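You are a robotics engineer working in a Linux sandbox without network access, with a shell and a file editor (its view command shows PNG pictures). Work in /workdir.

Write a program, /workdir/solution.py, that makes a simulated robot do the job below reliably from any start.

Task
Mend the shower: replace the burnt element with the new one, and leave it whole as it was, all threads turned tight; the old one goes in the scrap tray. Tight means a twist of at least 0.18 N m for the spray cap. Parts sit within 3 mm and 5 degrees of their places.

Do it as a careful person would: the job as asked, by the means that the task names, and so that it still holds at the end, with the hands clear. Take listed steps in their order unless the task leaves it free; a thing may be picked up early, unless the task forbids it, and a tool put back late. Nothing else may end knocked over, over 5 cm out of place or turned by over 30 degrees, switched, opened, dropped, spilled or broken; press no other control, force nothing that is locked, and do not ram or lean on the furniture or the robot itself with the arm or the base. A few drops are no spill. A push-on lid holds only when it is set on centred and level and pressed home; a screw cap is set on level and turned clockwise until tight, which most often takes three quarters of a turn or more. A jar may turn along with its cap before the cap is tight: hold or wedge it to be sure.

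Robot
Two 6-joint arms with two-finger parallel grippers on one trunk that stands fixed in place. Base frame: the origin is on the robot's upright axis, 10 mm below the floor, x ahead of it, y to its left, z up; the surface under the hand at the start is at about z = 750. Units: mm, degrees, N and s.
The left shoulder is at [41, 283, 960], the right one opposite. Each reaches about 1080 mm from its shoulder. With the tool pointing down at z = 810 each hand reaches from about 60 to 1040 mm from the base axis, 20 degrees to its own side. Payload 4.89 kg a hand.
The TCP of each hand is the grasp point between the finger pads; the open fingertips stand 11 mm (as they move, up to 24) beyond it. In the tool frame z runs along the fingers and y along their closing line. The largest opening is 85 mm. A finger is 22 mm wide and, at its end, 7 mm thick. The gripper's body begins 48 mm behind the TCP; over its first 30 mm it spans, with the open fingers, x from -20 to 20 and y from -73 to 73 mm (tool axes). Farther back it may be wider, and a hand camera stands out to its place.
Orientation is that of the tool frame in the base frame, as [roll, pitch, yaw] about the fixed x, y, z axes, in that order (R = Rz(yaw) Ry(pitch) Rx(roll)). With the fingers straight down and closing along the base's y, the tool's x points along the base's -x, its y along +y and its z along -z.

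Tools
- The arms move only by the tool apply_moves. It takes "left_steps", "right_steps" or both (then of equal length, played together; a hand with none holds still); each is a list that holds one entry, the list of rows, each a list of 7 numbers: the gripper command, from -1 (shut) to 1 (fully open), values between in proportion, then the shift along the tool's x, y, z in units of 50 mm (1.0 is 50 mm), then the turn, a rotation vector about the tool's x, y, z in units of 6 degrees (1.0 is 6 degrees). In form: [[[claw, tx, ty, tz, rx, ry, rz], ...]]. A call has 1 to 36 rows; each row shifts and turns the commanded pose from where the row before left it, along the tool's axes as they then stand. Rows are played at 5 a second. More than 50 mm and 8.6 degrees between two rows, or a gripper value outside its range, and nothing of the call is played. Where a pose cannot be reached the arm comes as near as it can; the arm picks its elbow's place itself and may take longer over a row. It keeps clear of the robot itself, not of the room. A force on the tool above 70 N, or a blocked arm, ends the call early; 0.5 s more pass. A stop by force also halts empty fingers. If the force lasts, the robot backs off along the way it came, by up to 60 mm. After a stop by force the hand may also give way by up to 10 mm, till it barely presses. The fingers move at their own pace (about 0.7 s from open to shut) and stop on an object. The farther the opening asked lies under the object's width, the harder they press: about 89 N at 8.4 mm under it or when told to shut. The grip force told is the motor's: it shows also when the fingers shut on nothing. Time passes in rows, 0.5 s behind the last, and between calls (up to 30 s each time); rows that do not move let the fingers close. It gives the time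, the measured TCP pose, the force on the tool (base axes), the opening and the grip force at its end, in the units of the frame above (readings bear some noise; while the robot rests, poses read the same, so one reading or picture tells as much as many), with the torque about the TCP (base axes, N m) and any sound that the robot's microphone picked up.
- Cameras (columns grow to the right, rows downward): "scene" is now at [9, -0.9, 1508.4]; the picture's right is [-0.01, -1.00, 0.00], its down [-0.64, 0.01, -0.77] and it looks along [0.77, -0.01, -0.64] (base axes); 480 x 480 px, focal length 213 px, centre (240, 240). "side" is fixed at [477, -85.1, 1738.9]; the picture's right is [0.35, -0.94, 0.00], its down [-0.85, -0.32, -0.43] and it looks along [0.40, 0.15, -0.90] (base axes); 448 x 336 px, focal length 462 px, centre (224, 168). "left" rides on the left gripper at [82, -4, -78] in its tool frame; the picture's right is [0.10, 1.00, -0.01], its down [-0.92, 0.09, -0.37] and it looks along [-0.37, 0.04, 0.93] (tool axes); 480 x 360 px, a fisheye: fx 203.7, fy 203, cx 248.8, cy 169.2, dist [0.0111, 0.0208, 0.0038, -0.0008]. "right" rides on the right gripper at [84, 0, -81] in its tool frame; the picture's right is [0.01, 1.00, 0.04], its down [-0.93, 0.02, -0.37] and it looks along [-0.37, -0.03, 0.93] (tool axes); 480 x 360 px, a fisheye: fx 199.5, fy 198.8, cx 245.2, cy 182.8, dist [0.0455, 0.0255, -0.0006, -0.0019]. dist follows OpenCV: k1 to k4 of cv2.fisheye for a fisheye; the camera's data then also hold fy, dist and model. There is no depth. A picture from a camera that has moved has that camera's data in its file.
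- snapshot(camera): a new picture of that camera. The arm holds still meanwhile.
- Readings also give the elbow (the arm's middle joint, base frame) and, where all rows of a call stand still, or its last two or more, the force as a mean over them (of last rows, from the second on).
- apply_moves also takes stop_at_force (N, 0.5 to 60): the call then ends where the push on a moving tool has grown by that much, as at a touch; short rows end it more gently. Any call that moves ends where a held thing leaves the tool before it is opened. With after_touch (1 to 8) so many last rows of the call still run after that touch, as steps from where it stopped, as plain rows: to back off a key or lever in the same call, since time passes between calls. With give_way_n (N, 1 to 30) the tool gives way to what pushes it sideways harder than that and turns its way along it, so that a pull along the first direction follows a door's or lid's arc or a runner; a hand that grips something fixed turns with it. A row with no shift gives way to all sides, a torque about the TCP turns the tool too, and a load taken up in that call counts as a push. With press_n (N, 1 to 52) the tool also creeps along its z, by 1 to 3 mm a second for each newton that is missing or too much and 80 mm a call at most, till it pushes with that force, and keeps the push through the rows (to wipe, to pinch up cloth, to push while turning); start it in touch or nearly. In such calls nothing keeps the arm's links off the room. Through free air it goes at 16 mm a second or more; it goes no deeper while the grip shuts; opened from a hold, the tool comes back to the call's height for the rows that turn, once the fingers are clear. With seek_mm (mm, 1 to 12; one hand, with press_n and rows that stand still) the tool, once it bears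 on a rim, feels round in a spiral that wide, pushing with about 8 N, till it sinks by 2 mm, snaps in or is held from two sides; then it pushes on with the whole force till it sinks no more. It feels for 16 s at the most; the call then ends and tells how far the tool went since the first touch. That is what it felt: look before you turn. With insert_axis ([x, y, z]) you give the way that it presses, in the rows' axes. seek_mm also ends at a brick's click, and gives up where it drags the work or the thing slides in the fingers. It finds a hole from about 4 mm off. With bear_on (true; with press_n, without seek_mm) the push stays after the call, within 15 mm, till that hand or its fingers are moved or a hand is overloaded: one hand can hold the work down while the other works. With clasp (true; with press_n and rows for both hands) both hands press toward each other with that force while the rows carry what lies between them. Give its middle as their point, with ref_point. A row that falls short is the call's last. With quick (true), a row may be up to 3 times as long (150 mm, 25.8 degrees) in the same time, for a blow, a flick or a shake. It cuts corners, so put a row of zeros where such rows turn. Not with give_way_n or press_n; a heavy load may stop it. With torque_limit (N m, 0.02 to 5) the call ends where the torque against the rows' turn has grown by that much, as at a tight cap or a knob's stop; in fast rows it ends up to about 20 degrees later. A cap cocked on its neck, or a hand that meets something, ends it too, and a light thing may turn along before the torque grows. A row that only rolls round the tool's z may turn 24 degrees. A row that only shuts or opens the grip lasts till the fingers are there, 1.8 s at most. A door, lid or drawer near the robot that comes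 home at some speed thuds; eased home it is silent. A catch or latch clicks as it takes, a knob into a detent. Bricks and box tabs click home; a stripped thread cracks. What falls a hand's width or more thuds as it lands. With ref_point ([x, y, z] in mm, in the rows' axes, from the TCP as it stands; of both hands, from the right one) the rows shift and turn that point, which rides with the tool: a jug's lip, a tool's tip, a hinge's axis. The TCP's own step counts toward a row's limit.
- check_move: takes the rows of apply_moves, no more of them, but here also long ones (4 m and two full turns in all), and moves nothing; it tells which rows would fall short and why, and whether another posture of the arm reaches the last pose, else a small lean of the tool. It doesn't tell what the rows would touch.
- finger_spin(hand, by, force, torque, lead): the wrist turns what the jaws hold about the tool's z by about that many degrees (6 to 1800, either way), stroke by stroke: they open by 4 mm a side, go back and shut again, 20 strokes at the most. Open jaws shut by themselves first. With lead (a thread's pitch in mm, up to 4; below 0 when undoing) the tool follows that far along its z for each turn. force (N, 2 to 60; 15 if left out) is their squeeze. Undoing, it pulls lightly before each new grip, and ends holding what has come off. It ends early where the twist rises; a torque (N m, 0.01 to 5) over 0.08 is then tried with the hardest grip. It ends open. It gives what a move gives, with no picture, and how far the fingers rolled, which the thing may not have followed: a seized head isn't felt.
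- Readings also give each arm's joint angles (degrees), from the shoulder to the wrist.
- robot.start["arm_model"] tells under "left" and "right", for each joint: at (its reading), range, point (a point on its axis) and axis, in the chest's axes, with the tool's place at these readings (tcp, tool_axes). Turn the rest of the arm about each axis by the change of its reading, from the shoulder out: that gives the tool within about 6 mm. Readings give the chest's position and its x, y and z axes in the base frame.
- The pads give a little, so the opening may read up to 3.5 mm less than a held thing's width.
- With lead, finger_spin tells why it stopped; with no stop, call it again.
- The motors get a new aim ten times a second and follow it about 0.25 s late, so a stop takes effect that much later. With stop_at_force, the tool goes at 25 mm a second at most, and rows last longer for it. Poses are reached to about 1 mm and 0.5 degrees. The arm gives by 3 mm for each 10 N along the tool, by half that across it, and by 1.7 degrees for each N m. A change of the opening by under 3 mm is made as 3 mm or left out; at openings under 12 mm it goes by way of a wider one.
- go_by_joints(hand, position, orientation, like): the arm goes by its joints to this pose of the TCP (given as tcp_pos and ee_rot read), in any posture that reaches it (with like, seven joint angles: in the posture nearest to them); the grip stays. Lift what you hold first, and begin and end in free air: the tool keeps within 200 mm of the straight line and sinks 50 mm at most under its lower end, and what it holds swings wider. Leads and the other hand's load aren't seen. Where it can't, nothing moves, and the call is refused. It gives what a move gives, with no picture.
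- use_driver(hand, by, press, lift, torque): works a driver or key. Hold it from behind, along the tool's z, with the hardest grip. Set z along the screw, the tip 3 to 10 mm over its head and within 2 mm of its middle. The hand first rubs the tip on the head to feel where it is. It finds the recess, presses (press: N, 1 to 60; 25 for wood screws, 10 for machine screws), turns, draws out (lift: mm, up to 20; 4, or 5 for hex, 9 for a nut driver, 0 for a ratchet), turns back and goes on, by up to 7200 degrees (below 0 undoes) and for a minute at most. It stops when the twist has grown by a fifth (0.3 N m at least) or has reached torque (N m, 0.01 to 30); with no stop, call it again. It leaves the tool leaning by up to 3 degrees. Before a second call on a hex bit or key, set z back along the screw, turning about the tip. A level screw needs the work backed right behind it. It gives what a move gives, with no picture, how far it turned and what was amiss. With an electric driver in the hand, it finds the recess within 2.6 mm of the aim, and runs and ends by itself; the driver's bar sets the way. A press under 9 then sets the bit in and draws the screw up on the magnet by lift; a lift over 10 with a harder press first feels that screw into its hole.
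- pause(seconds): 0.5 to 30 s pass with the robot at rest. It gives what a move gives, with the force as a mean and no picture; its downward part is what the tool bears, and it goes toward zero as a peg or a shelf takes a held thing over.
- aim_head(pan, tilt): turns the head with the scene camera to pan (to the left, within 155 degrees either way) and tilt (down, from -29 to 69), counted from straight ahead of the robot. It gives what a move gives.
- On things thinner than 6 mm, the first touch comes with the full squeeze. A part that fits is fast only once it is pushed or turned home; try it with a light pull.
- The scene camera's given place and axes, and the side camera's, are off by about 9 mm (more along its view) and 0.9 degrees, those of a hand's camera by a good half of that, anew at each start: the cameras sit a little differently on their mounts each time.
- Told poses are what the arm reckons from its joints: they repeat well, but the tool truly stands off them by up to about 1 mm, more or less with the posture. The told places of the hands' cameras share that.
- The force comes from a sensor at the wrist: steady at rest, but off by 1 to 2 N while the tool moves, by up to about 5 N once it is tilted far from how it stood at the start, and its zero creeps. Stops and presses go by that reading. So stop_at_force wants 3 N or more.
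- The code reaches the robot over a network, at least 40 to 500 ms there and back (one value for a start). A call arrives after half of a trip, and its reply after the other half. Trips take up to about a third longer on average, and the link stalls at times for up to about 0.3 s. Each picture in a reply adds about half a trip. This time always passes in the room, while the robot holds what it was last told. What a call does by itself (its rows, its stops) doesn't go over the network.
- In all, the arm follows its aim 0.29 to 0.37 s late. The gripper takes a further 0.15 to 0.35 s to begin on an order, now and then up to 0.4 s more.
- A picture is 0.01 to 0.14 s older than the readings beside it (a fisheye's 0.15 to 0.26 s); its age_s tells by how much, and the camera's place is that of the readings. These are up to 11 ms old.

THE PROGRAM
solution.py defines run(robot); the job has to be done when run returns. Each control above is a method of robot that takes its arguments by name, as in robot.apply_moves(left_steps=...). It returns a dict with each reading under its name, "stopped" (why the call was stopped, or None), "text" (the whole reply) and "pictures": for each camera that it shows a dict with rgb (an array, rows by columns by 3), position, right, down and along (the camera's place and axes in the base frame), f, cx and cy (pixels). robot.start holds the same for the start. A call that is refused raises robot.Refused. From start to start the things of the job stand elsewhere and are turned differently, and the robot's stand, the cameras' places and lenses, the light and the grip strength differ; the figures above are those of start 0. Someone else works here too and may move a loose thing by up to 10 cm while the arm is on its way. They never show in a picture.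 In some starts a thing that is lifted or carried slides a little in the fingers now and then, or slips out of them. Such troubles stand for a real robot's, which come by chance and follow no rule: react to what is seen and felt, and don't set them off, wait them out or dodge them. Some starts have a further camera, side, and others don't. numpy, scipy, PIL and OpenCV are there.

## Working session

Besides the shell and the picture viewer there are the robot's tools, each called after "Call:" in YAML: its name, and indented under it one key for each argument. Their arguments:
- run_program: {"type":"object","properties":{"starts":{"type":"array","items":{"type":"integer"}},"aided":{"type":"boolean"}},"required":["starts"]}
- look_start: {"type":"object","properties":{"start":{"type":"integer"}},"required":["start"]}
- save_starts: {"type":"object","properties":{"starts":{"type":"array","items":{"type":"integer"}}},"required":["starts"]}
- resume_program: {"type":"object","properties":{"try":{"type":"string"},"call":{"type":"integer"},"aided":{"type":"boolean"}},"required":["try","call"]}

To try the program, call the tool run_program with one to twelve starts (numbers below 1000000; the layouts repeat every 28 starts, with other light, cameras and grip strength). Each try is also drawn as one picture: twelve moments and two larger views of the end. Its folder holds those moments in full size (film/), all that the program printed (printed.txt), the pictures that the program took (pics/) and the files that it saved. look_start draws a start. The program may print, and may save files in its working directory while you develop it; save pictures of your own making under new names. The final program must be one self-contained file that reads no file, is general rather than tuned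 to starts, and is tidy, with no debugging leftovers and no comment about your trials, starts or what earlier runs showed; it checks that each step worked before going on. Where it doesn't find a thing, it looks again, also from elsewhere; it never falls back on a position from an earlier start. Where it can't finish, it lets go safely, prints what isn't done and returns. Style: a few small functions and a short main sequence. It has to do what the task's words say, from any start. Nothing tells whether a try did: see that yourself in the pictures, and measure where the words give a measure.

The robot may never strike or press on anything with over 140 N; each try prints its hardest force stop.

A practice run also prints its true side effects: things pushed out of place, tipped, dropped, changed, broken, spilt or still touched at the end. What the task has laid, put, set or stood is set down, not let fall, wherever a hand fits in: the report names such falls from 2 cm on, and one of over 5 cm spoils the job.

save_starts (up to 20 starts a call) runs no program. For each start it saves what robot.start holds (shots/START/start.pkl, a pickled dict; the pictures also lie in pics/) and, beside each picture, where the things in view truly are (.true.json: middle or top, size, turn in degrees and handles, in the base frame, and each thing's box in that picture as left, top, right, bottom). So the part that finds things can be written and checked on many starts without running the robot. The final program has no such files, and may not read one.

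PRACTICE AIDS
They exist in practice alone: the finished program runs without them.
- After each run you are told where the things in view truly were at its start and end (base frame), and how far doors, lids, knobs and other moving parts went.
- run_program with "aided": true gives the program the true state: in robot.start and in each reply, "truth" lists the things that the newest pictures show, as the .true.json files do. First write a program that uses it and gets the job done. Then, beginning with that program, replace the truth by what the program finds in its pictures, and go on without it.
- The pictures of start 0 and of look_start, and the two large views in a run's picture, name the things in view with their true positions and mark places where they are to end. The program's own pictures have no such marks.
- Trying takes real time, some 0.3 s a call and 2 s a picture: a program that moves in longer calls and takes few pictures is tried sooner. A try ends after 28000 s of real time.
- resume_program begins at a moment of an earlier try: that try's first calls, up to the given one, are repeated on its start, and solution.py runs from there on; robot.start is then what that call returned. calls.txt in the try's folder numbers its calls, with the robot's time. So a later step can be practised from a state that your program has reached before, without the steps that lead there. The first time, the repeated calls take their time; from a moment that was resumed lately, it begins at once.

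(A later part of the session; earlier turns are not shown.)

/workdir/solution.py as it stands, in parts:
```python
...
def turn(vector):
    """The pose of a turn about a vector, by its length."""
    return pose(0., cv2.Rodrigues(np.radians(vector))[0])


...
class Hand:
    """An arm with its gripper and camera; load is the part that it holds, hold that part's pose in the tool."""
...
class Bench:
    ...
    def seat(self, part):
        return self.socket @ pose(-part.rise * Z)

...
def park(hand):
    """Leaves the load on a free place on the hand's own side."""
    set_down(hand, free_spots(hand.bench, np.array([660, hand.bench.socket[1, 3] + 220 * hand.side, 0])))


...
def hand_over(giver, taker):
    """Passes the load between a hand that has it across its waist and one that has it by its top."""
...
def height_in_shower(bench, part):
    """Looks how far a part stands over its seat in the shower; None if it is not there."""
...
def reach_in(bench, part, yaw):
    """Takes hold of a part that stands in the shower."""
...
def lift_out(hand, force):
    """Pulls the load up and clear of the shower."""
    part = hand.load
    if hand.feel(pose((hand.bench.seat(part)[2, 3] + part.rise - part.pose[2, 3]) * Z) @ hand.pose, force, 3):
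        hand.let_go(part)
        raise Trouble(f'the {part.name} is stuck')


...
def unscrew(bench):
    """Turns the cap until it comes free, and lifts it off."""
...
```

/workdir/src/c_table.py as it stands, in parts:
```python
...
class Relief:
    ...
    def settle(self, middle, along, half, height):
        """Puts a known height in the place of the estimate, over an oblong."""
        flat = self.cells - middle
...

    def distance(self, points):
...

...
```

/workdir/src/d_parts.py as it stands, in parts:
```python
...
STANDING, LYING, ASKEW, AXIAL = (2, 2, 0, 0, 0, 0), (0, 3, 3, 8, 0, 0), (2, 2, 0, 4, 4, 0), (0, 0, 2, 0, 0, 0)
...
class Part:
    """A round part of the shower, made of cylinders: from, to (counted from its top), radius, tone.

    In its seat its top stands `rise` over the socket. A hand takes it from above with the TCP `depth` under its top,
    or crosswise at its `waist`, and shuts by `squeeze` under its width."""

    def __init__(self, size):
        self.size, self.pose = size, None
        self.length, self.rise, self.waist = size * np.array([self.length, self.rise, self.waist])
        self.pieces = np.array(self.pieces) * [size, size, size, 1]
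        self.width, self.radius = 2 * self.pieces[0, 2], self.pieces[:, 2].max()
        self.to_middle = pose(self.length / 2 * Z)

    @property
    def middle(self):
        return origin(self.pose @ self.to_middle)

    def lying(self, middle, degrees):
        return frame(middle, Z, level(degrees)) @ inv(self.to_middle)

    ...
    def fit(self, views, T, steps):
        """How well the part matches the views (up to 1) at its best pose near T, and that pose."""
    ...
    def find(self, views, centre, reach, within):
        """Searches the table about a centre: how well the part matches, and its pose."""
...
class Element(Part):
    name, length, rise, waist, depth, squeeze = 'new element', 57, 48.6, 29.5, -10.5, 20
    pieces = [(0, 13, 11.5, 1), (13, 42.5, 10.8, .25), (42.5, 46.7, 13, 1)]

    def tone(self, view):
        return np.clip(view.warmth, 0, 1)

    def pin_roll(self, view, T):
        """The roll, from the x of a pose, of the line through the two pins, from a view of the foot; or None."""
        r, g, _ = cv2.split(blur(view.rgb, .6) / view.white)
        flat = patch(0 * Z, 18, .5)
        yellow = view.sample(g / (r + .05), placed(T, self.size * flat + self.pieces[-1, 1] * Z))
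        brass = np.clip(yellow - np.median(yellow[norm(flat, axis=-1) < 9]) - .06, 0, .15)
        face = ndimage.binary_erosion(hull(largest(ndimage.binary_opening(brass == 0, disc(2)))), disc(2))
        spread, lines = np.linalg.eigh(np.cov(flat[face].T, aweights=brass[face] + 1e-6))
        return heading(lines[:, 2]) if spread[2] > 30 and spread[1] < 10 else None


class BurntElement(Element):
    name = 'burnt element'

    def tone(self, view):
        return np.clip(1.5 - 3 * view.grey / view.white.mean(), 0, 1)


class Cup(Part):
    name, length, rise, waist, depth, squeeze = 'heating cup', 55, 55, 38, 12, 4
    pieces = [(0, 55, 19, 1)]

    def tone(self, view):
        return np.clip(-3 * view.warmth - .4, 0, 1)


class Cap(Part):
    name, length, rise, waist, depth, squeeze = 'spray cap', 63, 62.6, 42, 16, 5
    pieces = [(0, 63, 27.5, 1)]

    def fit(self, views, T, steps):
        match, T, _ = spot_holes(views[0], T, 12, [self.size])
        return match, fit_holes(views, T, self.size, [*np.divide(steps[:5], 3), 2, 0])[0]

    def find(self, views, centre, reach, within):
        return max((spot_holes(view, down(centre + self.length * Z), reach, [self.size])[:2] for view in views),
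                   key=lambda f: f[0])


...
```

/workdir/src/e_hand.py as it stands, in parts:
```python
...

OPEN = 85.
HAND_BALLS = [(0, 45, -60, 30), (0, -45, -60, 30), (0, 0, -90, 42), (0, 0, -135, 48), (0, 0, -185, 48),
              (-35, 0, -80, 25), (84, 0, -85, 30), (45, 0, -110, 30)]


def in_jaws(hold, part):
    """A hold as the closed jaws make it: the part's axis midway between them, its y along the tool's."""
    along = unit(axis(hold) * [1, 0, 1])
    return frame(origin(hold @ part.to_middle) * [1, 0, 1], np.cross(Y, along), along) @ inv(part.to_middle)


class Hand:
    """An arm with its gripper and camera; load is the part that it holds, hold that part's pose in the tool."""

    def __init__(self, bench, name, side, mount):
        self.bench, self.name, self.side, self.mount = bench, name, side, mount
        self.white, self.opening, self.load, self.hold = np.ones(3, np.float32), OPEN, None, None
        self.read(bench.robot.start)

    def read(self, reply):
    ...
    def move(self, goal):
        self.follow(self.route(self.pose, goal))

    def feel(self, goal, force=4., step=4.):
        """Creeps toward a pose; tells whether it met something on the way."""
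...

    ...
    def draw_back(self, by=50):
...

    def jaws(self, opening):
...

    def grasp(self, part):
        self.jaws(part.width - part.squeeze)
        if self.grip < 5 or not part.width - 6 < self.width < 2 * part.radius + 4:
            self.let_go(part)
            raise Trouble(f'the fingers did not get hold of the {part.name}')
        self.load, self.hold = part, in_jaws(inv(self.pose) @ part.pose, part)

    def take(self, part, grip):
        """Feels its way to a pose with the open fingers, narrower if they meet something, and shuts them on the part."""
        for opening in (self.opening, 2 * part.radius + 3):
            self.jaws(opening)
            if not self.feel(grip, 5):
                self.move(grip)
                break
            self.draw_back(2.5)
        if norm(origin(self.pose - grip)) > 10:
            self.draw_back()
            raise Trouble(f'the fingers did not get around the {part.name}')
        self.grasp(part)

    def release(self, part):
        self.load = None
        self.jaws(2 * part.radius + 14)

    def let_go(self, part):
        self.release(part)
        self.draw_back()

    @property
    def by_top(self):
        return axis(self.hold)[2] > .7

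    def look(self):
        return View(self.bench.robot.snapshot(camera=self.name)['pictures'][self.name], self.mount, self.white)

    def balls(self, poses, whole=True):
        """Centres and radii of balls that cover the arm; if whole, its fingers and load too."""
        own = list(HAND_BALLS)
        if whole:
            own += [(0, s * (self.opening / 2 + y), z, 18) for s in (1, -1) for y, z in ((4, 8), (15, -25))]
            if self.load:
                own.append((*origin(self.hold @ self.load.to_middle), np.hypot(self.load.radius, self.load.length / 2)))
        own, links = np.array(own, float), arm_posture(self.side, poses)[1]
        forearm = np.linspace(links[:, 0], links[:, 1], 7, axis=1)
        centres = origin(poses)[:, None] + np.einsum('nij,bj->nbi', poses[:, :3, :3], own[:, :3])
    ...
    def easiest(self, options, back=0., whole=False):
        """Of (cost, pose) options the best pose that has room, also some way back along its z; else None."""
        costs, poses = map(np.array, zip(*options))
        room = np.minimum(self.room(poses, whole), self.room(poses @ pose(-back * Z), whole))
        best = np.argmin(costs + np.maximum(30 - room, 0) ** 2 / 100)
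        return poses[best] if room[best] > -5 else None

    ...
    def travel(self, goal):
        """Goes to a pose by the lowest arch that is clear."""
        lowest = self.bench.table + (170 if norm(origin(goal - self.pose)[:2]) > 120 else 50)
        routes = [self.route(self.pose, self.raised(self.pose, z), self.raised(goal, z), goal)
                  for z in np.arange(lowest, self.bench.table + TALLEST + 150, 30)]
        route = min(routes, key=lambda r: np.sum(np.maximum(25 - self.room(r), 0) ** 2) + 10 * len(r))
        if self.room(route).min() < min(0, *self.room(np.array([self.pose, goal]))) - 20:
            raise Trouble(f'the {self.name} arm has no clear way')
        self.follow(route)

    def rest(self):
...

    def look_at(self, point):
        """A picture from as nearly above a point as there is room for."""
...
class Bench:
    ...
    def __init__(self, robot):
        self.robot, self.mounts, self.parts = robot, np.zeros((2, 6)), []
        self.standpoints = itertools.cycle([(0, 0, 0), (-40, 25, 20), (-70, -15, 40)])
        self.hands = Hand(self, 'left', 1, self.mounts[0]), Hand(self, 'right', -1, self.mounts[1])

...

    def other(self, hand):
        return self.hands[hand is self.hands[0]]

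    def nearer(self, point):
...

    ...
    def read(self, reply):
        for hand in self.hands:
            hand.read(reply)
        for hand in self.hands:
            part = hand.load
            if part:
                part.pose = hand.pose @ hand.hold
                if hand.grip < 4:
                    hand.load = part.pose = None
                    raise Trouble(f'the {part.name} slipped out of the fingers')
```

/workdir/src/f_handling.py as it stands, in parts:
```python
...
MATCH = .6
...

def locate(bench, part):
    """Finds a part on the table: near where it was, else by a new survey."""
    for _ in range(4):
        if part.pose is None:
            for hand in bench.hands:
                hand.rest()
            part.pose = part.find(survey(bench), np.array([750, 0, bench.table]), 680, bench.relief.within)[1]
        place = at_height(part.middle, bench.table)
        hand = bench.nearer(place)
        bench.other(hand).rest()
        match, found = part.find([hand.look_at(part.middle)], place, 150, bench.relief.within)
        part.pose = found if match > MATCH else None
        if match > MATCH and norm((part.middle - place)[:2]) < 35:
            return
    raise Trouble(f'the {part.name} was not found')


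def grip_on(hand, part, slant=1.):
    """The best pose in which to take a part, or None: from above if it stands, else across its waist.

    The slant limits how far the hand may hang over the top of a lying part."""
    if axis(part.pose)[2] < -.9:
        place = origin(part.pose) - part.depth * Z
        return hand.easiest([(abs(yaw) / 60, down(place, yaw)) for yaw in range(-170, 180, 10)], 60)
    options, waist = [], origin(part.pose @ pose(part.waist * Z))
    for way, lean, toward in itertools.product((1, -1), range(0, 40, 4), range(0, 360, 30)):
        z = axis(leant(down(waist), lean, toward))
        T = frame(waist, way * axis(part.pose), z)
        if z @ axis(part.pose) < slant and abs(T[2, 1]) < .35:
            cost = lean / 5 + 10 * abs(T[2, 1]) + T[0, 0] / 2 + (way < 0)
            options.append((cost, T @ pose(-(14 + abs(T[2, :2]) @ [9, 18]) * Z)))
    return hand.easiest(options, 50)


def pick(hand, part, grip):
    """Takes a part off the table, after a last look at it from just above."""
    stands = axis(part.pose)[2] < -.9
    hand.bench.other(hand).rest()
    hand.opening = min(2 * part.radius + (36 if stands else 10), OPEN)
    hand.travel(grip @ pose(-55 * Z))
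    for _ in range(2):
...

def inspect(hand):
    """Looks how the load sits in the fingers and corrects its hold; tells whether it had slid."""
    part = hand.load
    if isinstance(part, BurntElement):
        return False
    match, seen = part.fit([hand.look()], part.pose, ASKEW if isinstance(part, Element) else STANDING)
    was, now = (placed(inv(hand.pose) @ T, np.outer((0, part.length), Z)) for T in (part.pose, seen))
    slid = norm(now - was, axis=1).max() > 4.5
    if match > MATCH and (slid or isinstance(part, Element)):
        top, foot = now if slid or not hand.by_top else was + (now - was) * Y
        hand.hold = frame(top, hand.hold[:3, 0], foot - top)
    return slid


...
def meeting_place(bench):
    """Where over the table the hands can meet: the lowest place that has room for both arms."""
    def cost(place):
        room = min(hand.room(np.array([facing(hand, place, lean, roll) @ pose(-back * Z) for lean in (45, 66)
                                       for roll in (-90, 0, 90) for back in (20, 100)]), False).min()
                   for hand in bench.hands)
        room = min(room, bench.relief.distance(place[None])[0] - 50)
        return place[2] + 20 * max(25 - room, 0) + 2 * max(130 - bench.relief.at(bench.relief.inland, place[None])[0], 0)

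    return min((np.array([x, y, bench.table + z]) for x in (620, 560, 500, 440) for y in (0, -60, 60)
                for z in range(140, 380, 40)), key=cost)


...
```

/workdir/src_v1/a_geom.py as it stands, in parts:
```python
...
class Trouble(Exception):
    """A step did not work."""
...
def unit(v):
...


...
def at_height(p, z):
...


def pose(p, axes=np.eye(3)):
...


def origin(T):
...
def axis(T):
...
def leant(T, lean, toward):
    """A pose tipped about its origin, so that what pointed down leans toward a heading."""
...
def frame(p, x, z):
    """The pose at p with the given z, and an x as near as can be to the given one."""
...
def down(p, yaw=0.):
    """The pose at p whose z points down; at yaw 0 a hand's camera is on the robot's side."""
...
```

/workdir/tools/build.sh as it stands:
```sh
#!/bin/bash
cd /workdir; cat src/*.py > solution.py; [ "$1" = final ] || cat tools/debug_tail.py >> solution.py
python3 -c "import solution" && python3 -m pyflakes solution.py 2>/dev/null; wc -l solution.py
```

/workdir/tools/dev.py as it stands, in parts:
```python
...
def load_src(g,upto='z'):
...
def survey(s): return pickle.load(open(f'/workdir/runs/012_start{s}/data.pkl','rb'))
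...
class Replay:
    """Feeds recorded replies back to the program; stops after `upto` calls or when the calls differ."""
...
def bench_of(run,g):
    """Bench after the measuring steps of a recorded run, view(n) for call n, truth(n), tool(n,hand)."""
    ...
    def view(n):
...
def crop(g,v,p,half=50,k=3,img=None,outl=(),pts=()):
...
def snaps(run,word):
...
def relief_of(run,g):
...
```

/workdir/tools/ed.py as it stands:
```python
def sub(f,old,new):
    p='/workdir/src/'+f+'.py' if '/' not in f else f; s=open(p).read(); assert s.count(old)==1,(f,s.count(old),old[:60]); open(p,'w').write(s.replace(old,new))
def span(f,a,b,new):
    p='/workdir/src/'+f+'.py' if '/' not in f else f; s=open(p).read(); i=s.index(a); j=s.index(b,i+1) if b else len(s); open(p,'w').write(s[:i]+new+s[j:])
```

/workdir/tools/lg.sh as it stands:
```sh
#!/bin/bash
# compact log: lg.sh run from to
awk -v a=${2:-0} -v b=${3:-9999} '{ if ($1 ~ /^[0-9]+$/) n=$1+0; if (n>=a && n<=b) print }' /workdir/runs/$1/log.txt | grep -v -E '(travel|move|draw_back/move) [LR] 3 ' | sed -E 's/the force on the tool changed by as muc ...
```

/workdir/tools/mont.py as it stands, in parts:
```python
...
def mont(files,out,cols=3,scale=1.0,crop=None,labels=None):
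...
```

```bash
cd /workdir && cat > /tmp/a.py <<'EOF'
import sys; sys.path.insert(0,'/workdir/tools')
from dev import *
g={}; load_src(g); globals().update(g)
def easiest(self, options, back=0., whole=False):
    costs, poses = map(np.array, zip(*options))
    room = np.minimum(self.room(poses, whole), self.room(poses @ pose(-back * Z), whole))
    k=room.argmax(); c,r=self.balls(poses[k:k+1],False)
    return room.max(), np.round(self.bench.relief.distance(c)[0]-r)
g['Hand'].easiest=easiest
for run in ('018_start27',):
    b=relief_of(run,g)
    for cap in (290,250,210):
        b.relief.height=np.minimum(b.relief.height,cap); b.relief.settle(0*Z,X,(0,0),0)
        print(cap,[grip_on(h,b.new) for h in b.hands])
EOF
python3 /tmp/a.py
```

```text
Traceback (most recent call last):
  File "/tmp/a.py", line 11, in <module>
    b=relief_of(run,g)
  File "/workdir/tools/dev.py", line 71, in relief_of
    r=Replay(run); b=g['Bench'](r); g['survey_table'](b); g['measure_shower'](b); return b
                                                          ~~~~~~~~~~~~~~~~~~~^^^
  File "/workdir/src/g_job.py", line 141, in measure_shower
    match, top, size = spot_holes(hand.look_at(origin(top)), top, 50, np.arange(.88, 1.13, .04))
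                                  ~~~~~~~~~~~~^^^^^^^^^^^^^
  File "/workdir/src/e_hand.py", line 178, in look_at
    self.travel(goal)
    ~~~~~~~~~~~^^^^^^
  File "/workdir/src/e_hand.py", line 157, in travel
    lowest = self.bench.table + (170 if norm(origin(goal - self.pose)[:2]) > 120 else 50)
                                                    ~~~~~^~~~~~~~~~~
ValueError: setting an array element with a sequence. The requested array has an inhomogeneous shape after 1 dimensions. The detected shape was (2,) + inhomogeneous part.
```

```bash
cd /workdir && sed -i "/^g\['Hand'\].easiest=easiest/d; s/    b=relief_of(run,g)/    b=relief_of(run,g); g['Hand'].easiest=easiest/" /tmp/a.py && python3 /tmp/a.py
```

```text
290 [(np.float64(-263.68761983463594), array([ 24.,  18.,  51.,  50.,  43.,  57.,  -3.,  29., 162.,  98.,  39.,  -1., -54., -33.,  -2., -51.,  17.])), (np.float64(-6.343545066296137), array([ 21.,  -6.,  31.,  58., 103.,  44.,  60.,  58.,  88.,  47.,  24.,   3.,   2.,  27.,  64.,  86., 144.]))]
250 [(np.float64(-263.68761983463594), array([ 24.,  18.,  51.,  50.,  43.,  57.,  -3.,  29., 162.,  98.,  39.,  -1., -54., -33.,  -2., -51.,  17.])), (np.float64(4.00925107272036), array([  4.,  13.,  33.,  47.,  84.,  45.,  67.,  70., 147., 103.,  73.,  46.,  19.,   7.,  40.,  40., 122.]))]
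210 [(np.float64(-263.68761983463594), array([ 24.,  18.,  51.,  50.,  43.,  57.,  -3.,  29., 162.,  98.,  40.,  -0., -49., -32.,  -2., -48.,  29.])), (np.float64(7.659685835637795), array([  9.,   8.,  39.,  53.,  90.,  48.,  59.,  74., 191., 155., 122.,  94.,  65.,  39.,  43.,  54., 125.]))]
```

```bash
cd /workdir && for r in runs/018* runs/017_start{1,2}; do echo -n "$r: "; grep -E 'height_in_shower' $r/log.txt | awk '{printf "%s %.1f | ", $4, $5}'; grep -E 'tighten/twist' $r/log.txt | tail -1 | grep -o 'Tz [-0-9.]*' | tr '\n' ' '; grep -c "seek_mm" $r/log.txt; done; grep -h "> inspect" runs/018*/log.txt | grep True | cut -c1-100; cat > /tmp/a.py <<'EOF'
import sys; sys.path.insert(0,'/workdir/tools')
from dev import *
ims=[]
for s in (13,14,15,16,19,21,22,23,25,6,10,27):
    run=f'018_start{s}'; r=Replay(run); n=snaps(run,'scrap_burnt')[-1]
    (c,p),=r.calls[n-1][2]['pictures'].items(); ims.append(np.array(p['rgb'])[:220,110:380,::-1])
mont(ims,'v/a.png',6,1)
EOF
python3 /tmp/a.py
```

```text
runs/018_start10: R 27.0 | R 3.0 | right 0.0 | R 27.0 | right 0.0 | cap 0.2 | R 21.0 | R 3.0 | right 0.0 | R 27.0 | R 3.0 | right 0.0 | cup -1.1 | R 20.0 | R 3.0 | right 0.0 | R 27.0 | R 3.0 | right 0.0 | element -1.3 | R 16.0 | R 3.0 | right 0.0 | R 27.0 | right 0.0 | cup 0.2 | R 17.0 | R 3.0 | right 0.0 | R 27.0 | right 0.0 | cap -0.3 | Tz 0.45 0
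runs/018_start13: L 27.0 | L 3.0 | left 0.0 | L 27.0 | L 3.0 | left 0.0 | cap -0.1 | L 29.0 | L 3.0 | left 0.0 | L 27.0 | left 0.0 | cup -1.2 | L 15.0 | L 3.0 | left 0.0 | L 27.0 | L 3.0 | left 0.0 | element -2.0 | L 17.0 | L 3.0 | left 0.0 | L 27.0 | L 3.0 | left 0.0 | cup 1.6 | L 17.0 | L 3.0 | left 0.0 | L 27.0 | L 3.0 | left 0.0 | cap -0.2 | Tz 0.76 0
runs/018_start14: L 27.0 | left 0.0 | L 27.0 | L 3.0 | left 0.0 | cap -0.2 | L 31.0 | L 3.0 | left 0.0 | L 27.0 | L 3.0 | left 0.0 | cup 0.6 | 0
runs/018_start15: R 27.0 | R 3.0 | right 0.0 | R 29.0 | R 3.0 | right 0.0 | cap 0.2 | R 18.0 | R 3.0 | right 0.0 | R 27.0 | right 0.0 | cup -0.2 | R 15.0 | R 3.0 | right 0.0 | R 27.0 | R 3.0 | right 0.0 | element -1.6 | R 16.0 | R 3.0 | right 0.0 | R 27.0 | R 3.0 | right 0.0 | cup -0.1 | R 18.0 | R 3.0 | right 0.0 | R 29.0 | R 3.0 | right 0.0 | cap -0.3 | Tz 0.5 0
runs/018_start16: L 27.0 | L 3.0 | left 0.0 | L 27.0 | left 0.0 | cap -0.5 | L 29.0 | L 3.0 | left 0.0 | L 27.0 | L 3.0 | left 0.0 | cup -1.8 | L 16.0 | L 3.0 | left 0.0 | L 27.0 | L 3.0 | left 0.0 | element -2.1 | L 16.0 | L 3.0 | left 0.0 | L 27.0 | left 0.0 | cup -0.9 | L 16.0 | left 0.0 | L 27.0 | L 3.0 | left 0.0 | cap -0.5 | Tz 0.52 0
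runs/018_start19: R 28.0 | R 3.0 | right 0.0 | R 29.0 | right 0.0 | cap 0.2 | R 19.0 | R 3.0 | right 0.0 | R 27.0 | R 3.0 | right 0.0 | cup -1.3 | R 22.0 | R 3.0 | right 0.0 | R 27.0 | R 3.0 | right 0.0 | element -1.9 | R 16.0 | R 3.0 | right 0.0 | R 27.0 | R 3.0 | right 0.0 | cup -0.1 | R 18.0 | R 3.0 | right 0.0 | R 29.0 | right 0.0 | cap -0.5 | Tz 0.54 0
runs/018_start21: R 28.0 | R 3.0 | right 0.0 | R 29.0 | right 0.0 | cap 0.5 | R 18.0 | R 3.0 | right 0.0 | R 27.0 | R 3.0 | right 0.0 | cup 0.8 | R 17.0 | R 3.0 | right 0.0 | R 27.0 | R 3.0 | right 0.0 | element -1.3 | 3
runs/018_start22: R 26.0 | R 3.0 | right 0.0 | R 26.0 | R 3.0 | right 0.0 | cap -0.1 | R 36.0 | R 3.0 | right 0.0 | R 26.0 | R 3.0 | right 0.0 | cup 0.6 | R 28.0 | R 3.0 | right 0.0 | R 28.0 | R 3.0 | right 0.0 | element -1.3 | R 15.0 | R 3.0 | right 0.0 | R 27.0 | R 3.0 | right 0.0 | cup 0.1 | R 15.0 | R 3.0 | right 0.0 | R 27.0 | right 0.0 | cap -0.6 | Tz 0.61 0
runs/018_start23: R 27.0 | R 3.0 | right 0.0 | R 27.0 | R 3.0 | right 0.0 | cap 0.6 | R 18.0 | R 3.0 | right 0.0 | R 27.0 | R 3.0 | right 0.0 | cup -1.4 | R 15.0 | R 3.0 | right 0.0 | R 27.0 | right 0.0 | element -1.5 | R 16.0 | R 3.0 | right 0.0 | R 27.0 | R 3.0 | right 0.0 | cup -0.6 | R 16.0 | R 3.0 | right 0.0 | R 27.0 | R 3.0 | right 0.0 | cap -0.7 | Tz 0.49 0
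runs/018_start25: R 27.0 | R 3.0 | right 0.0 | R 27.0 | R 3.0 | right 0.0 | cap 0.3 | R 18.0 | R 3.0 | right 0.0 | R 27.0 | R 3.0 | right 0.0 | cup -0.0 | 0
runs/018_start27: R 28.0 | R 3.0 | right 0.0 | R 29.0 | R 3.0 | right 0.0 | cap -0.1 | R 28.0 | R 3.0 | right 0.0 | R 27.0 | R 3.0 | right 0.0 | cup -1.6 | 0
runs/018_start6: R 27.0 | R 3.0 | right 0.0 | R 27.0 | R 3.0 | right 0.0 | cap -0.2 | R 18.0 | R 3.0 | right 0.0 | R 27.0 | R 3.0 | right 0.0 | cup -1.1 | R 21.0 | R 3.0 | right 0.0 | R 27.0 | R 3.0 | right 0.0 | element -1.9 | R 16.0 | right 0.0 | R 27.0 | R 3.0 | right 0.0 | cup 0.1 | R 17.0 | R 3.0 | right 0.0 | R 27.0 | R 3.0 | right 0.0 | cap -0.6 | Tz 0.86 0
runs/017_start1: R 28.0 | right 0.0 | R 29.0 | R 3.0 | right 0.0 | cap 0.1 | R 18.0 | R 3.0 | right 0.0 | R 27.0 | R 3.0 | right 0.0 | cup -1.6 | R 15.0 | R 3.0 | right 0.0 | R 27.0 | R 3.0 | right 0.0 | element -1.7 | R 16.0 | R 3.0 | right 0.0 | R 27.0 | R 3.0 | right 0.0 | cup -0.2 | R 18.0 | R 3.0 | right 0.0 | R 29.0 | R 3.0 | right 0.0 | cap -0.2 | Tz 0.76 0
runs/017_start2: R 27.0 | R 3.0 | right 0.0 | R 27.0 | right 0.0 | cap 0.2 | R 20.0 | R 3.0 | right 0.0 | R 27.0 | R 3.0 | right 0.0 | cup -0.2 | R 13.0 | R 3.0 | right 0.0 | R 27.0 | R 3.0 | right 0.0 | element -2.0 | R 16.0 | R 3.0 | right 0.0 | R 27.0 | right 0.0 | cup 0.8 | R 16.0 | R 3.0 | right 0.0 | R 27.0 | right 0.0 | cap -0.8 | Tz 0.47 0
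   > inspect True [-1.3  0.  11.2] ax[-0.2  0.  89.8]
   > inspect True [-1.3  0.  11.2] ax[-0.2  0.  89.8]
   > inspect True [-1.3  0.  11.2] ax[-0.2  0.  89.8]
   > inspect True [ -0.6   0.  -15.2] ax[-0.1  0.  89.9]
   > inspect True [-28.8  -0.3  22.7] ax[87.5  0.6  2.4]
   > inspect True [-28.3   1.2  18.7] ax[84.8  0.7 -5.1]
```

View /workdir/v/a.png

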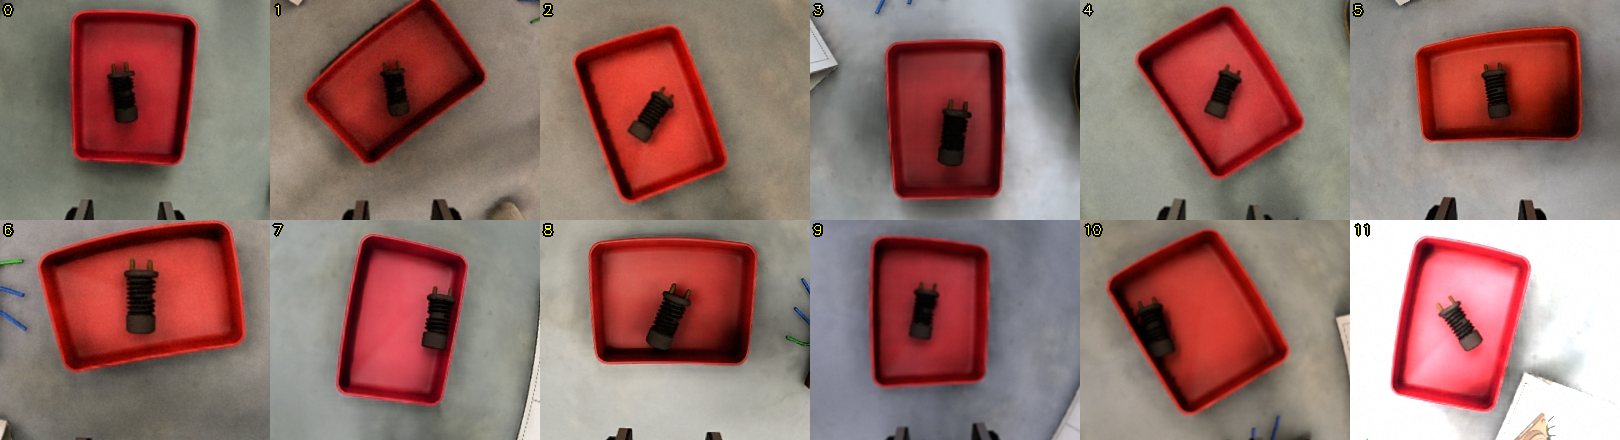

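```bash
cd /workdir && cp -r src src_v2
cat > /tmp/e1.py <<'EOF'
import sys; sys.path.insert(0,'/workdir/tools')
from ed import *
# ---- parts
span('d_parts','    In its seat its top','        self.length, self.rise','''    In its seat its top stands `rise` over the socket. A hand takes it from above with the TCP `depth` under its top,
    or crosswise at its `waist`."""

    def __init__(self, size):
        self.size, self.pose, self.fell, self.hemmed_in = size, None, False, False
''')
sub('d_parts','''    def lying(self, middle, degrees):''','''    @property
    def stands(self):
        return axis(self.pose)[2] < -.9

    def span(self, grip):
        """How wide the part is along the closing line of a hand."""
        return self.length if abs(axis(self.pose) @ grip[:3, 1]) > .7 else self.width

    def lying(self, middle, degrees):''')
sub('d_parts',"name, length, rise, waist, depth, squeeze = 'new element', 57, 48.6, 29.5, -10.5, 20","name, length, rise, waist, depth = 'new element', 57, 48.6, 29.5, -10.5")
sub('d_parts',"name, length, rise, waist, depth, squeeze = 'heating cup', 55, 55, 38, 12, 4","name, length, rise, waist, depth = 'heating cup', 55, 55, 27.5, 12")
sub('d_parts',"name, length, rise, waist, depth, squeeze = 'spray cap', 63, 62.6, 42, 16, 5","name, length, rise, waist, depth = 'spray cap', 63, 62.6, 31.5, 16")
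sub('d_parts','''    name = 'burnt element'
''','''    name = 'burnt element'
    pieces = [(*piece[:3], 1) for piece in Element.pieces]
''')
sub('d_parts','np.clip(1.5 - 3 * view.grey / view.white.mean(), 0, 1)','np.clip(2 - 3 * (view.rgb / view.white).max(2), 0, 1)')
# ---- hand
span('e_hand','def in_jaws','class Hand','''def in_jaws(hold, part):
    """A hold as the closed jaws make it: the part midway between them, and square to them."""
    endwise = abs(axis(hold)[1]) > .7
    along = unit(axis(hold) * (Y if endwise else X + Z))
    across = -Z if endwise else np.cross(Y, along)
    return frame(origin(hold @ part.to_middle) * (X + Z), across, along) @ inv(part.to_middle)


''')
span('e_hand','    def grasp(self','    def let_go(','''    def grasp(self, part):
        span = part.span(self.pose)
        self.jaws(span - SQUEEZE)
        if self.grip < 5 or abs(self.width - span) > 6:
            self.let_go(part)
            raise Trouble(f'the fingers did not get hold of the {part.name}')
        self.load, self.hold = part, in_jaws(inv(self.pose) @ part.pose, part)

    def take(self, part, grip):
        """Feels its way to a pose with the open fingers, narrower if they meet something, and shuts them on the part."""
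        if self.feel(grip, 5):
            self.draw_back(4)
            self.jaws(part.span(grip) + 5)
            self.feel(grip, 5)
        short = norm(origin(self.pose - grip))
        if short > 7.5:
            part.hemmed_in = not part.hemmed_in
            self.draw_back()
            raise Trouble(f'the fingers did not get around the {part.name}')
        self.move(grip if short < 1.5 else self.pose @ pose(-2 * Z))
        self.grasp(part)
        part.hemmed_in = False

    def release(self, part):
        self.load = None
        self.jaws(part.span(self.pose) + 16)

''')
sub('e_hand','OPEN = 85.\n','OPEN = 85.\nSQUEEZE = 5.\n')
sub('e_hand','room[best] > -5 else','room[best] > -self.bench.leeway else')
sub('e_hand','self.room(np.array([self.pose, goal]))) - 20:','self.room(np.array([self.pose, goal]))) - 15 - self.bench.leeway:')
sub('e_hand',"self.robot, self.mounts, self.parts = robot, np.zeros((2, 6)), []","self.robot, self.mounts, self.parts, self.leeway = robot, np.zeros((2, 6)), [], 0")
sub('e_hand','''    def other(self, hand):''','''    def in_shower(self, part):
        return part.pose is not None and norm((part.middle - origin(self.socket))[:2]) < 25

    def other(self, hand):''')
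sub('e_hand','''                if hand.grip < 4:
                    hand.load = part.pose = None
''','''                if hand.grip < 4 or hand.width < part.span(hand.pose) - 8:
                    hand.load, part.fell = None, True
                    part.pose = part.lying(at_height(part.middle, self.table + part.radius), 0)
''')
# ---- handling
span('f_handling','def locate(','def inspect(','''def locate(bench, part):
    """Finds a part on the table: near where it was, or by a new survey if it was not found there."""
    if part.pose is None:
        for hand in bench.hands:
            hand.rest()
        part.pose = part.find(survey(bench), np.array([750, 0, bench.table]), 680, bench.relief.within)[1]
    for _ in range(3):
        place, part.pose = at_height(part.middle, bench.table), None
        hand = bench.nearer(place)
        bench.other(hand).rest()
        match, found = part.find([hand.look_at(place + part.radius * Z)], place, 150, bench.relief.within)
        if match < MATCH:
            raise Trouble(f'the {part.name} was not found')
        part.pose = found
        if norm((part.middle - place)[:2]) < 35:
            return


def grip_on(hand, part, slant=1.):
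    """The best pose in which to take a part, or None.

    A standing part is taken from above, a lying one across its waist, or by its ends if it is hemmed in.
    The slant limits how far the hand may hang over the top of a lying part."""
    if part.stands:
        place, yaws = origin(part.pose) - part.depth * Z, range(-170, 180, 10)
        return hand.easiest([(abs(abs(yaw) - 90 * part.hemmed_in) / 60, down(place, yaw)) for yaw in yaws], 60)
    options, waist = [], origin(part.pose @ pose(part.waist * Z))
    line = np.cross(Z, axis(part.pose)) if part.hemmed_in else axis(part.pose)
    for way, lean, toward in itertools.product((1, -1), range(0, 40, 4), range(0, 360, 30)):
        z = axis(leant(down(waist), lean, toward))
        T = frame(waist, way * line, z)
        if z @ axis(part.pose) < slant and abs(T[2, 1]) < (.1 if part.hemmed_in else .35):
            cost = lean / 5 + 10 * abs(T[2, 1]) + T[0, 0] / 2 + (way < 0)
            options.append((cost, T @ pose(-max(27 - part.radius + abs(T[2, :2]) @ [9, 18], 10) * Z)))
    return hand.easiest(options, 50)


def pick(hand, part, grip):
    """Takes a part off the table, after a last look at it from just above."""
    hand.bench.other(hand).rest()
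    hand.opening = min(part.span(grip) + (36 if part.stands else part.radius), OPEN)
    hand.travel(grip @ pose(-55 * Z))
    for _ in range(2):
        match, seen = part.fit([hand.look()], part.pose, STANDING if part.stands else LYING)
        if match < MATCH or norm(origin(seen - part.pose)) > 12:
            raise Trouble(f'the {part.name} is no longer where it was')
        grip, part.pose = (pose(origin(seen - part.pose)) if part.stands else seen @ inv(part.pose)) @ grip, seen
        hand.move(grip @ pose(-35 * Z))
    hand.take(part, grip)
    hand.draw_back()


def pick_up(part, first):
    """Takes a part off the table with the first hand if that gets a good grip, else with either."""
    for hand, slant in (first, .1), (first.bench.other(first), 1), (first, 1):
        grip = grip_on(hand, part, slant)
        if grip is not None:
            return pick(hand, part, grip)
    raise Trouble(f'there is no room to take the {part.name}')


''')
sub('f_handling','2 * max(130 - bench','.7 * max(220 - bench')
sub('f_handling','for x in (620, 560, 500, 440) for y in (0, -60, 60)\n                for z in range(140, 380, 40))','for x in range(440, 720, 50) for y in (0, -60, 60)\n                for z in range(90, 380, 35))')
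EOF
python3 /tmp/e1.py && tools/build.sh; for r in runs/018*; do grep -E 'tighten/twist' $r/log.txt | grep -o -E 'Tz [-0-9.]*| g [0-9.]*' | awk '/Tz/{printf "%s ",$2} /g/{g=$2} END{print "g",g}'; done
```

```text
1434 solution.py
0.45 g 27.3
0.22 0.28 0.27 0.25 0.27 0.27 0.27 0.38 0.76 g 17.6
g 
0.23 0.21 0.21 0.23 0.5 g 36.4
0.52 g 44.5
0.54 g 20.0
g 
0.61 g 40.6
0.13 0.13 0.12 0.14 0.12 0.15 0.49 g 28.1
g 
g 
0.18 0.37 0.86 g 32.8
```

```bash
cd /workdir && cat > exp/x1.py <<'EOF'

_POSES = []
_look = Hand.look
def _l2(s):
    v = _look(s); b = s.bench
    _POSES.append((len(b.robot.calls), getattr(b, 'tag', ''), {p.name: None if p.pose is None else p.pose.copy() for p in b.parts}, s.name))
    pickle.dump(_POSES, open('poses.pkl', 'wb')); return v
Hand.look = _l2
def inspect(hand): hand.look()
def blind_pick(hand, part, tag):
    b = hand.bench; b.other(hand).rest(); b.tag = tag + ' above'; hand.look_at(part.middle); b.tag = tag + ' aside'; hand.look_at(part.middle + [-60, 70 * hand.side, 0])
    grip = grip_on(hand, part); hand.opening = min(part.span(grip) + 30, OPEN); b.tag = tag + ' pre'
    hand.travel(grip @ pose(-55 * Z)); hand.look(); hand.move(grip @ pose(-35 * Z)); hand.look(); return grip
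def play_with(b, part):
    w, h = b.worker, b.other(b.worker)
    b.tag = 'top held'; w.look(); b.tag = 'ho1'
    hand_over(w, h); b.tag = 'ho2 top'
    hand_over(h, w); b.tag = 'ho3'
    hand_over(w, h)
    h.hold = h.hold @ pose(part.length * Z) @ turn(180 * Y); part.pose = h.pose @ h.hold; b.tag = 'ho4 foot'
    hand_over(h, w); h.rest(); b.tag = 'foot held'; w.look(); park(w)
    grip = blind_pick(w, part, 'upside'); w.take(part, grip); w.draw_back(); b.tag = 'ho5'
    hand_over(w, h); w.rest(); b.tag = 'across'; park(h)
    blind_pick(h, part, 'lying'); h.draw_back(); h.rest()
def x_cap(b):
    """x cap"""
    b.leeway = 8; unscrew(b); play_with(b, b.cap)
def x_cup(b):
    """x cup"""
    b.cup.pose = b.seat(b.cup); reach_in(b, b.cup, np.mean(b.yaws)); lift_out(b.worker, 25); play_with(b, b.cup)
def x_burnt(b):
    """x burnt"""
    w = b.worker; b.burnt.pose = b.seat(b.burnt); b.tag = 'burnt in'; height_in_shower(b, b.burnt); b.burnt.pose = b.seat(b.burnt)
    reach_in(b, b.burnt, np.mean(b.yaws)); w.jaws(0); lift_out(w, 60); w.jaws(b.burnt.width - 5); b.tag = 'burnt held'; park(w)
    b.tag = 'burnt above'; w.look_at(b.burnt.middle); b.tag = 'burnt out'; height_in_shower(b, b.burnt); w.rest(); b.tag = 'survey'; survey(b)
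STEPS = (survey_table, measure_shower, x_cap, x_cup, x_burnt)
_att = attempt
def attempt(step, bench):
    bench.leeway = 8; return _att(step, bench, 1)
EOF
cat src/*.py exp/x1.py tools/debug_tail.py > solution.py; python3 -c "import solution"
```

```text
(no output)
```

Call:
run_program:
  starts: [0,3,4,5,7,9]
  aided: true

```text
start 0: the program ran to its end; ended at 185 s after 75 calls; force stops 0; side effects: none; picture: runs/019_start0/film.png
truly, at the start (base frame, mm): new element middle [801.0, -132.0, 762.0], turned -89.0 degrees; spray cap middle [856.0, 72.0, 856.0], turned -61.0 degrees; scrap top [847.0, 329.0, 754.0], turned -89.0 degrees; hand torch middle [651.0, 218.0, 833.0], turned -32.0 degrees; citric acid beaker middle [666.0, -12.0, 795.0], turned -134.0 degrees
truly, at the end (base frame, mm): new element middle [801.0, -132.0, 762.0], turned -89.0 degrees; spray cap middle [856.0, 72.0, 861.0], turned -62.0 degrees; scrap top [847.0, 329.0, 754.0], turned -89.0 degrees; hand torch middle [651.0, 218.0, 833.0], turned -32.0 degrees; dish soap bottle middle [725.0, 558.0, 847.0], turned -165.0 degrees
Trying to x cap: the spray cap is stuck.
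Not done: x cap, x cup, x burnt
calls 75 real 158 s cpu 17 s

start 3: the program ran to its end; ended at 788 s after 417 calls; force stops 0; side effects: none; picture: runs/019_start3/film.png
truly, at the start (base frame, mm): new element middle [780.0, -316.0, 759.0], turned 86.0 degrees; spray cap middle [852.0, 10.0, 851.0], turned -96.0 degrees; scrap top [870.0, 285.0, 751.0], turned -106.0 degrees
truly, at the end (base frame, mm): heating cup middle [600.0, -390.0, 766.0], turned -90.0 degrees; new element middle [780.0, -316.0, 759.0], turned 86.0 degrees; spray cap middle [601.0, -207.0, 774.0], turned -90.0 degrees; burnt element middle [665.0, 311.0, 759.0], turned 111.0 degrees; scrap top [870.0, 285.0, 751.0], turned -106.0 degrees
The shower is mended.
calls 417 real 669 s cpu 25 s

start 4: the program ran to its end; ended at 1004 s after 426 calls; force stops 0; side effects: none; picture: runs/019_start4/film.png
truly, at the start (base frame, mm): new element middle [814.0, -220.0, 744.0], turned -162.0 degrees; spray cap middle [851.0, 36.0, 829.0], turned -87.0 degrees; scrap top [813.0, 313.0, 737.0], turned -89.0 degrees; hand soap bottle middle [665.0, -311.0, 860.0], turned -98.0 degrees; scrap tray middle [813.0, 313.0, 748.0], turned -89.0 degrees; hair cream tub middle [681.0, -99.0, 808.0], turned 177.0 degrees; cotton pad pack middle [676.0, 64.0, 825.0], turned 145.0 degrees
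truly, at the end (base frame, mm): heating cup middle [781.0, -435.0, 750.0], turned 90.0 degrees; new element middle [814.0, -220.0, 744.0], turned -162.0 degrees; spray cap middle [870.0, -405.0, 758.0], turned -90.0 degrees; burnt element middle [600.0, 255.0, 744.0], turned 109.0 degrees; scrap top [813.0, 313.0, 737.0], turned -89.0 degrees; hand soap bottle middle [665.0, -311.0, 860.0], turned -98.0 degrees; cotton pad pack middle [676.0, 64.0, 825.0], turned 145.0 degrees
The shower is mended.
calls 426 real 795 s cpu 25 s

start 5: the program ran to its end; ended at 835 s after 412 calls; force stops 0; side effects: none; picture: runs/019_start5/film.png
truly, at the start (base frame, mm): new element middle [885.0, -274.0, 742.0], turned -108.0 degrees; spray cap middle [816.0, 52.0, 827.0], turned 1.0 degrees; scrap top [802.0, 333.0, 735.0], turned -99.0 degrees; tallow tub middle [701.0, -383.0, 826.0], turned 17.0 degrees; hand torch middle [777.0, 593.0, 814.0], turned -160.0 degrees; scrap tray middle [802.0, 333.0, 745.0], turned -99.0 degrees
truly, at the end (base frame, mm): heating cup middle [602.0, -20.0, 749.0], turned 90.0 degrees; new element middle [885.0, -274.0, 742.0], turned -108.0 degrees; spray cap middle [599.0, -167.0, 756.0], turned -90.0 degrees; burnt element middle [568.0, 313.0, 742.0], turned 108.0 degrees; scrap top [802.0, 333.0, 735.0], turned -99.0 degrees; tallow tub middle [701.0, -383.0, 826.0], turned 17.0 degrees
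The shower is mended.
calls 412 real 710 s cpu 26 s

start 7: the program ran to its end; ended at 832 s after 411 calls; force stops 0; side effects: none; picture: runs/019_start7/film.png
truly, at the start (base frame, mm): new element middle [801.0, -202.0, 756.0], turned -92.0 degrees; spray cap middle [857.0, -33.0, 844.0], turned 117.0 degrees; scrap top [944.0, 210.0, 748.0], turned -103.0 degrees; wooden block middle [741.0, -244.0, 754.0], turned -53.0 degrees; hand soap bottle middle [894.0, 507.0, 872.0], turned -119.0 degrees; scrap tray middle [944.0, 210.0, 759.0], turned -103.0 degrees
truly, at the end (base frame, mm): heating cup middle [631.0, 40.0, 762.0], turned 90.0 degrees; new element middle [801.0, -202.0, 756.0], turned -92.0 degrees; spray cap middle [688.0, 183.0, 770.0], turned -91.0 degrees; burnt element middle [566.0, -260.0, 756.0], turned 149.0 degrees; scrap top [944.0, 210.0, 748.0], turned -103.0 degrees
The shower is mended.
calls 411 real 693 s cpu 25 s

start 9: the program ran to its end; ended at 1061 s after 437 calls; force stops 0; side effects: none; picture: runs/019_start9/film.png
truly, at the start (base frame, mm): new element middle [959.0, -334.0, 756.0], turned 118.0 degrees; spray cap middle [901.0, -140.0, 845.0], turned -21.0 degrees; scrap top [931.0, 127.0, 748.0], turned -81.0 degrees; tallow tub middle [696.0, -363.0, 839.0], turned -71.0 degrees; dish soap bottle middle [741.0, -154.0, 841.0], turned -113.0 degrees; wooden block middle [869.0, -448.0, 753.0], turned -95.0 degrees
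truly, at the end (base frame, mm): heating cup middle [721.0, 275.0, 762.0], turned -90.0 degrees; new element middle [959.0, -334.0, 756.0], turned 118.0 degrees; spray cap middle [720.0, 73.0, 771.0], turned 90.0 degrees; burnt element middle [964.0, -621.0, 756.0], turned 78.0 degrees; scrap top [931.0, 127.0, 748.0], turned -81.0 degrees; tallow tub middle [696.0, -363.0, 839.0], turned -71.0 degrees; dish soap bottle middle [741.0, -154.0, 841.0], turned -113.0 degrees
The shower is mended.
calls 437 real 872 s cpu 26 s
```

```bash
cd /workdir && tools/lg.sh 019_start0 56 76 190 | grep -v SNAP; grep -E '!!|TROUBLE' runs/019*/log.txt | cut -c1-200; grep -h meeting_place runs/019*/log.txt | uniq
```

```text
56 t122 x_cap/unscrew/twist L 35 [855.6 71.4 875.7] [179.8 0. -60.1] F [2.9 -1.4 -2.4] Tz -0.08 w 56.8 g 33.9 
57 t124 x_cap/unscrew/holds_fast/feel L 9 {'saf': 5} [855.7 71.4 875.7] [179.7 0. -60.1] F [0.6 -0.4 -1.8] Tz -0.04 w 56.8 g 34.5 STOP row 5 force 
58 t126 x_cap/unscrew/regrip/release/jaws L 3 [855.6 71.4 875.8] [-179.8 -0.3 -60.1] F [0.1 -0.4 -0.4] Tz -0.01 w 72.5 g 0.0 
59 t134 x_cap/unscrew/regrip/move L 32 [855.8 70.8 876. ] [-179.9 0. 60.1] F [0. 0.1 0.1] Tz 0.0 w 72.9 g 0.1 
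61 t137 x_cap/unscrew/regrip/grasp/jaws L 3 [856. 71.6 874.3] [-179.9 0. 60.1] F [0.1 -0.1 0.2] Tz 0.0 w 56.8 g 35.1 
62 t145 x_cap/unscrew/twist L 35 [855.6 70.9 876.4] [-179.8 0.1 -60.2] F [0.4 2.9 -1.4] Tz -0.08 w 56.8 g 34.9 
63 t147 x_cap/unscrew/holds_fast/feel L 9 {'saf': 5} [855.6 70.9 876.4] [-179.7 0.1 -60.2] F [0.2 1.3 -0.8] Tz 0.04 w 56.8 g 35.1 STOP row 5 force 
64 t148 x_cap/unscrew/regrip/release/jaws L 3 [855.8 69.9 876.5] [-179.7 0.1 -60.3] F [0.8 0.3 0.1] Tz -0.01 w 72.5 g 0.2 
65 t156 x_cap/unscrew/regrip/move L 32 [855.7 70. 876.4] [-179.9 0.1 60.4] F [0. 0.1 -0.6] Tz 0.0 w 72.5 g 0.1 
67 t159 x_cap/unscrew/regrip/grasp/jaws L 3 [855.4 71.1 876.8] [-179.8 0.1 59.9] F [0.4 -0.3 -0.1] Tz 0.0 w 56.8 g 35.3 
68 t167 x_cap/unscrew/twist L 35 [855.4 71.1 879.9] [-179.6 -0.1 -60.4] F [0.1 0.1 -0.4] Tz 0.0 w 56.8 g 35.9 
69 t170 x_cap/unscrew/holds_fast/feel L 9 {'saf': 5} [855.3 71.2 887.1] [-179.6 -0.1 -60.4] F [-0.7 -0.3 -0.5] Tz -0.02 w 56.8 g 35.5 
70 t172 x_cap/unscrew/lift_out/feel L 18 {'saf': 10} [855.7 71.3 893.6] [-179.7 0. -60.4] F [-1.5 -0.5 0. ] Tz -0.01 w 56.8 g 34.3 STOP row 6 force 
 !! SLID spray cap left [0.5 -0.4 16.1] 0 -> [-0.5 -0.4 32.6] 0 at 70 x_cap/unscrew/lift_out/feel
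71 t174 x_cap/unscrew/lift_out/let_go/release/jaws L 3 [855.6 71.3 893.6] [-179.7 0. -60.4] F [-0.5 -0.6 0.4] Tz -0.01 w 72.9 g 0.0 
72 t175 x_cap/unscrew/lift_out/let_go/draw_back/move L 4 [854.8 70.9 943.8] [-179.6 -0.1 -60.4] F [0.4 0.2 -1. ] Tz -0.01 w 72.9 g 0.3 
TROUBLE x_cap/unscrew/lift_out the spray cap is stuck
74 t183 stand_clear/rest/travel L 26 [480.8 400.3 1124.2] [179.9 0.1 180. ] F [0.4 -0.6 -0.5] Tz -0.01 w 72.9 g 0.1 
runs/019_start0/log.txt:   !! SLID spray cap left [ 0.5 -0.4 16.1] 0 -> [-0.5 -0.4 32.6] 0 at 70 x_cap/unscrew/lift_out/feel
runs/019_start0/log.txt:TROUBLE x_cap/unscrew/lift_out the spray cap is stuck
   > meeting_place [640. -60. 837.]
   > meeting_place [640.   0. 872.]
   > meeting_place [490.   0. 824.]
   > meeting_place [540.   60.  821.5]
   > meeting_place [490.   60.  821.5]
   > meeting_place [690.  60. 834.]
   > meeting_place [590. -60. 834.]
   > meeting_place [440.   0. 833.]
```

```bash
cd /workdir && cat >> tools/dev.py <<'EOF'
def tagged(run,g):
    """bench, {name: part}, [(n, tag, view, poses, truth)] of an experiment run"""
    b,view,truth,tool=bench_of(run,g); parts={k.name:k(b.size) for k in (g['Cap'],g['Cup'],g['BurntElement'],g['Element'])}
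    return b,parts,[(n,tag,view(n),P,truth(n)) for n,tag,P,_ in pickle.load(open(f'/workdir/runs/{run}/poses.pkl','rb'))]
XRUNS=['019_start%d'%s for s in (3,4,5,7,9)]
EOF
cat > /tmp/a.py <<'EOF'
import sys; sys.path.insert(0,'/workdir/tools')
from dev import *
g={}; load_src(g); globals().update(g)
for name,out in (('spray cap','a'),('heating cup','b')):
  ims=[]; lab=[]
  for run in XRUNS:
    b,parts,S=tagged(run,g); part=parts[name]
    idx=[i for i,s in enumerate(S) if s[1]=='top held']; S=S[idx[0]:idx[1]] if name=='spray cap' else S[idx[1]:]
    for tag,k in (('top held',0),('foot held',0),('ho2 top',0),('ho2 top',1),('ho4 foot',1),('upside above',0),('lying above',0),('lying aside',0),('lying pre',1)):
        n,_,v,P,T=[s for s in S if s[1]==tag][k]; m=origin(P[name]@part.to_middle); half=int(v.focal[0]*58/norm(m-v.place))
        ims.append(cv2.resize(crop(g,v,m,half,2),(170,170))); lab.append(tag)
  mont(ims,f'v/{out}.png',9,1,None,lab)
EOF
python3 /tmp/a.py
```

```text
(no output)
```

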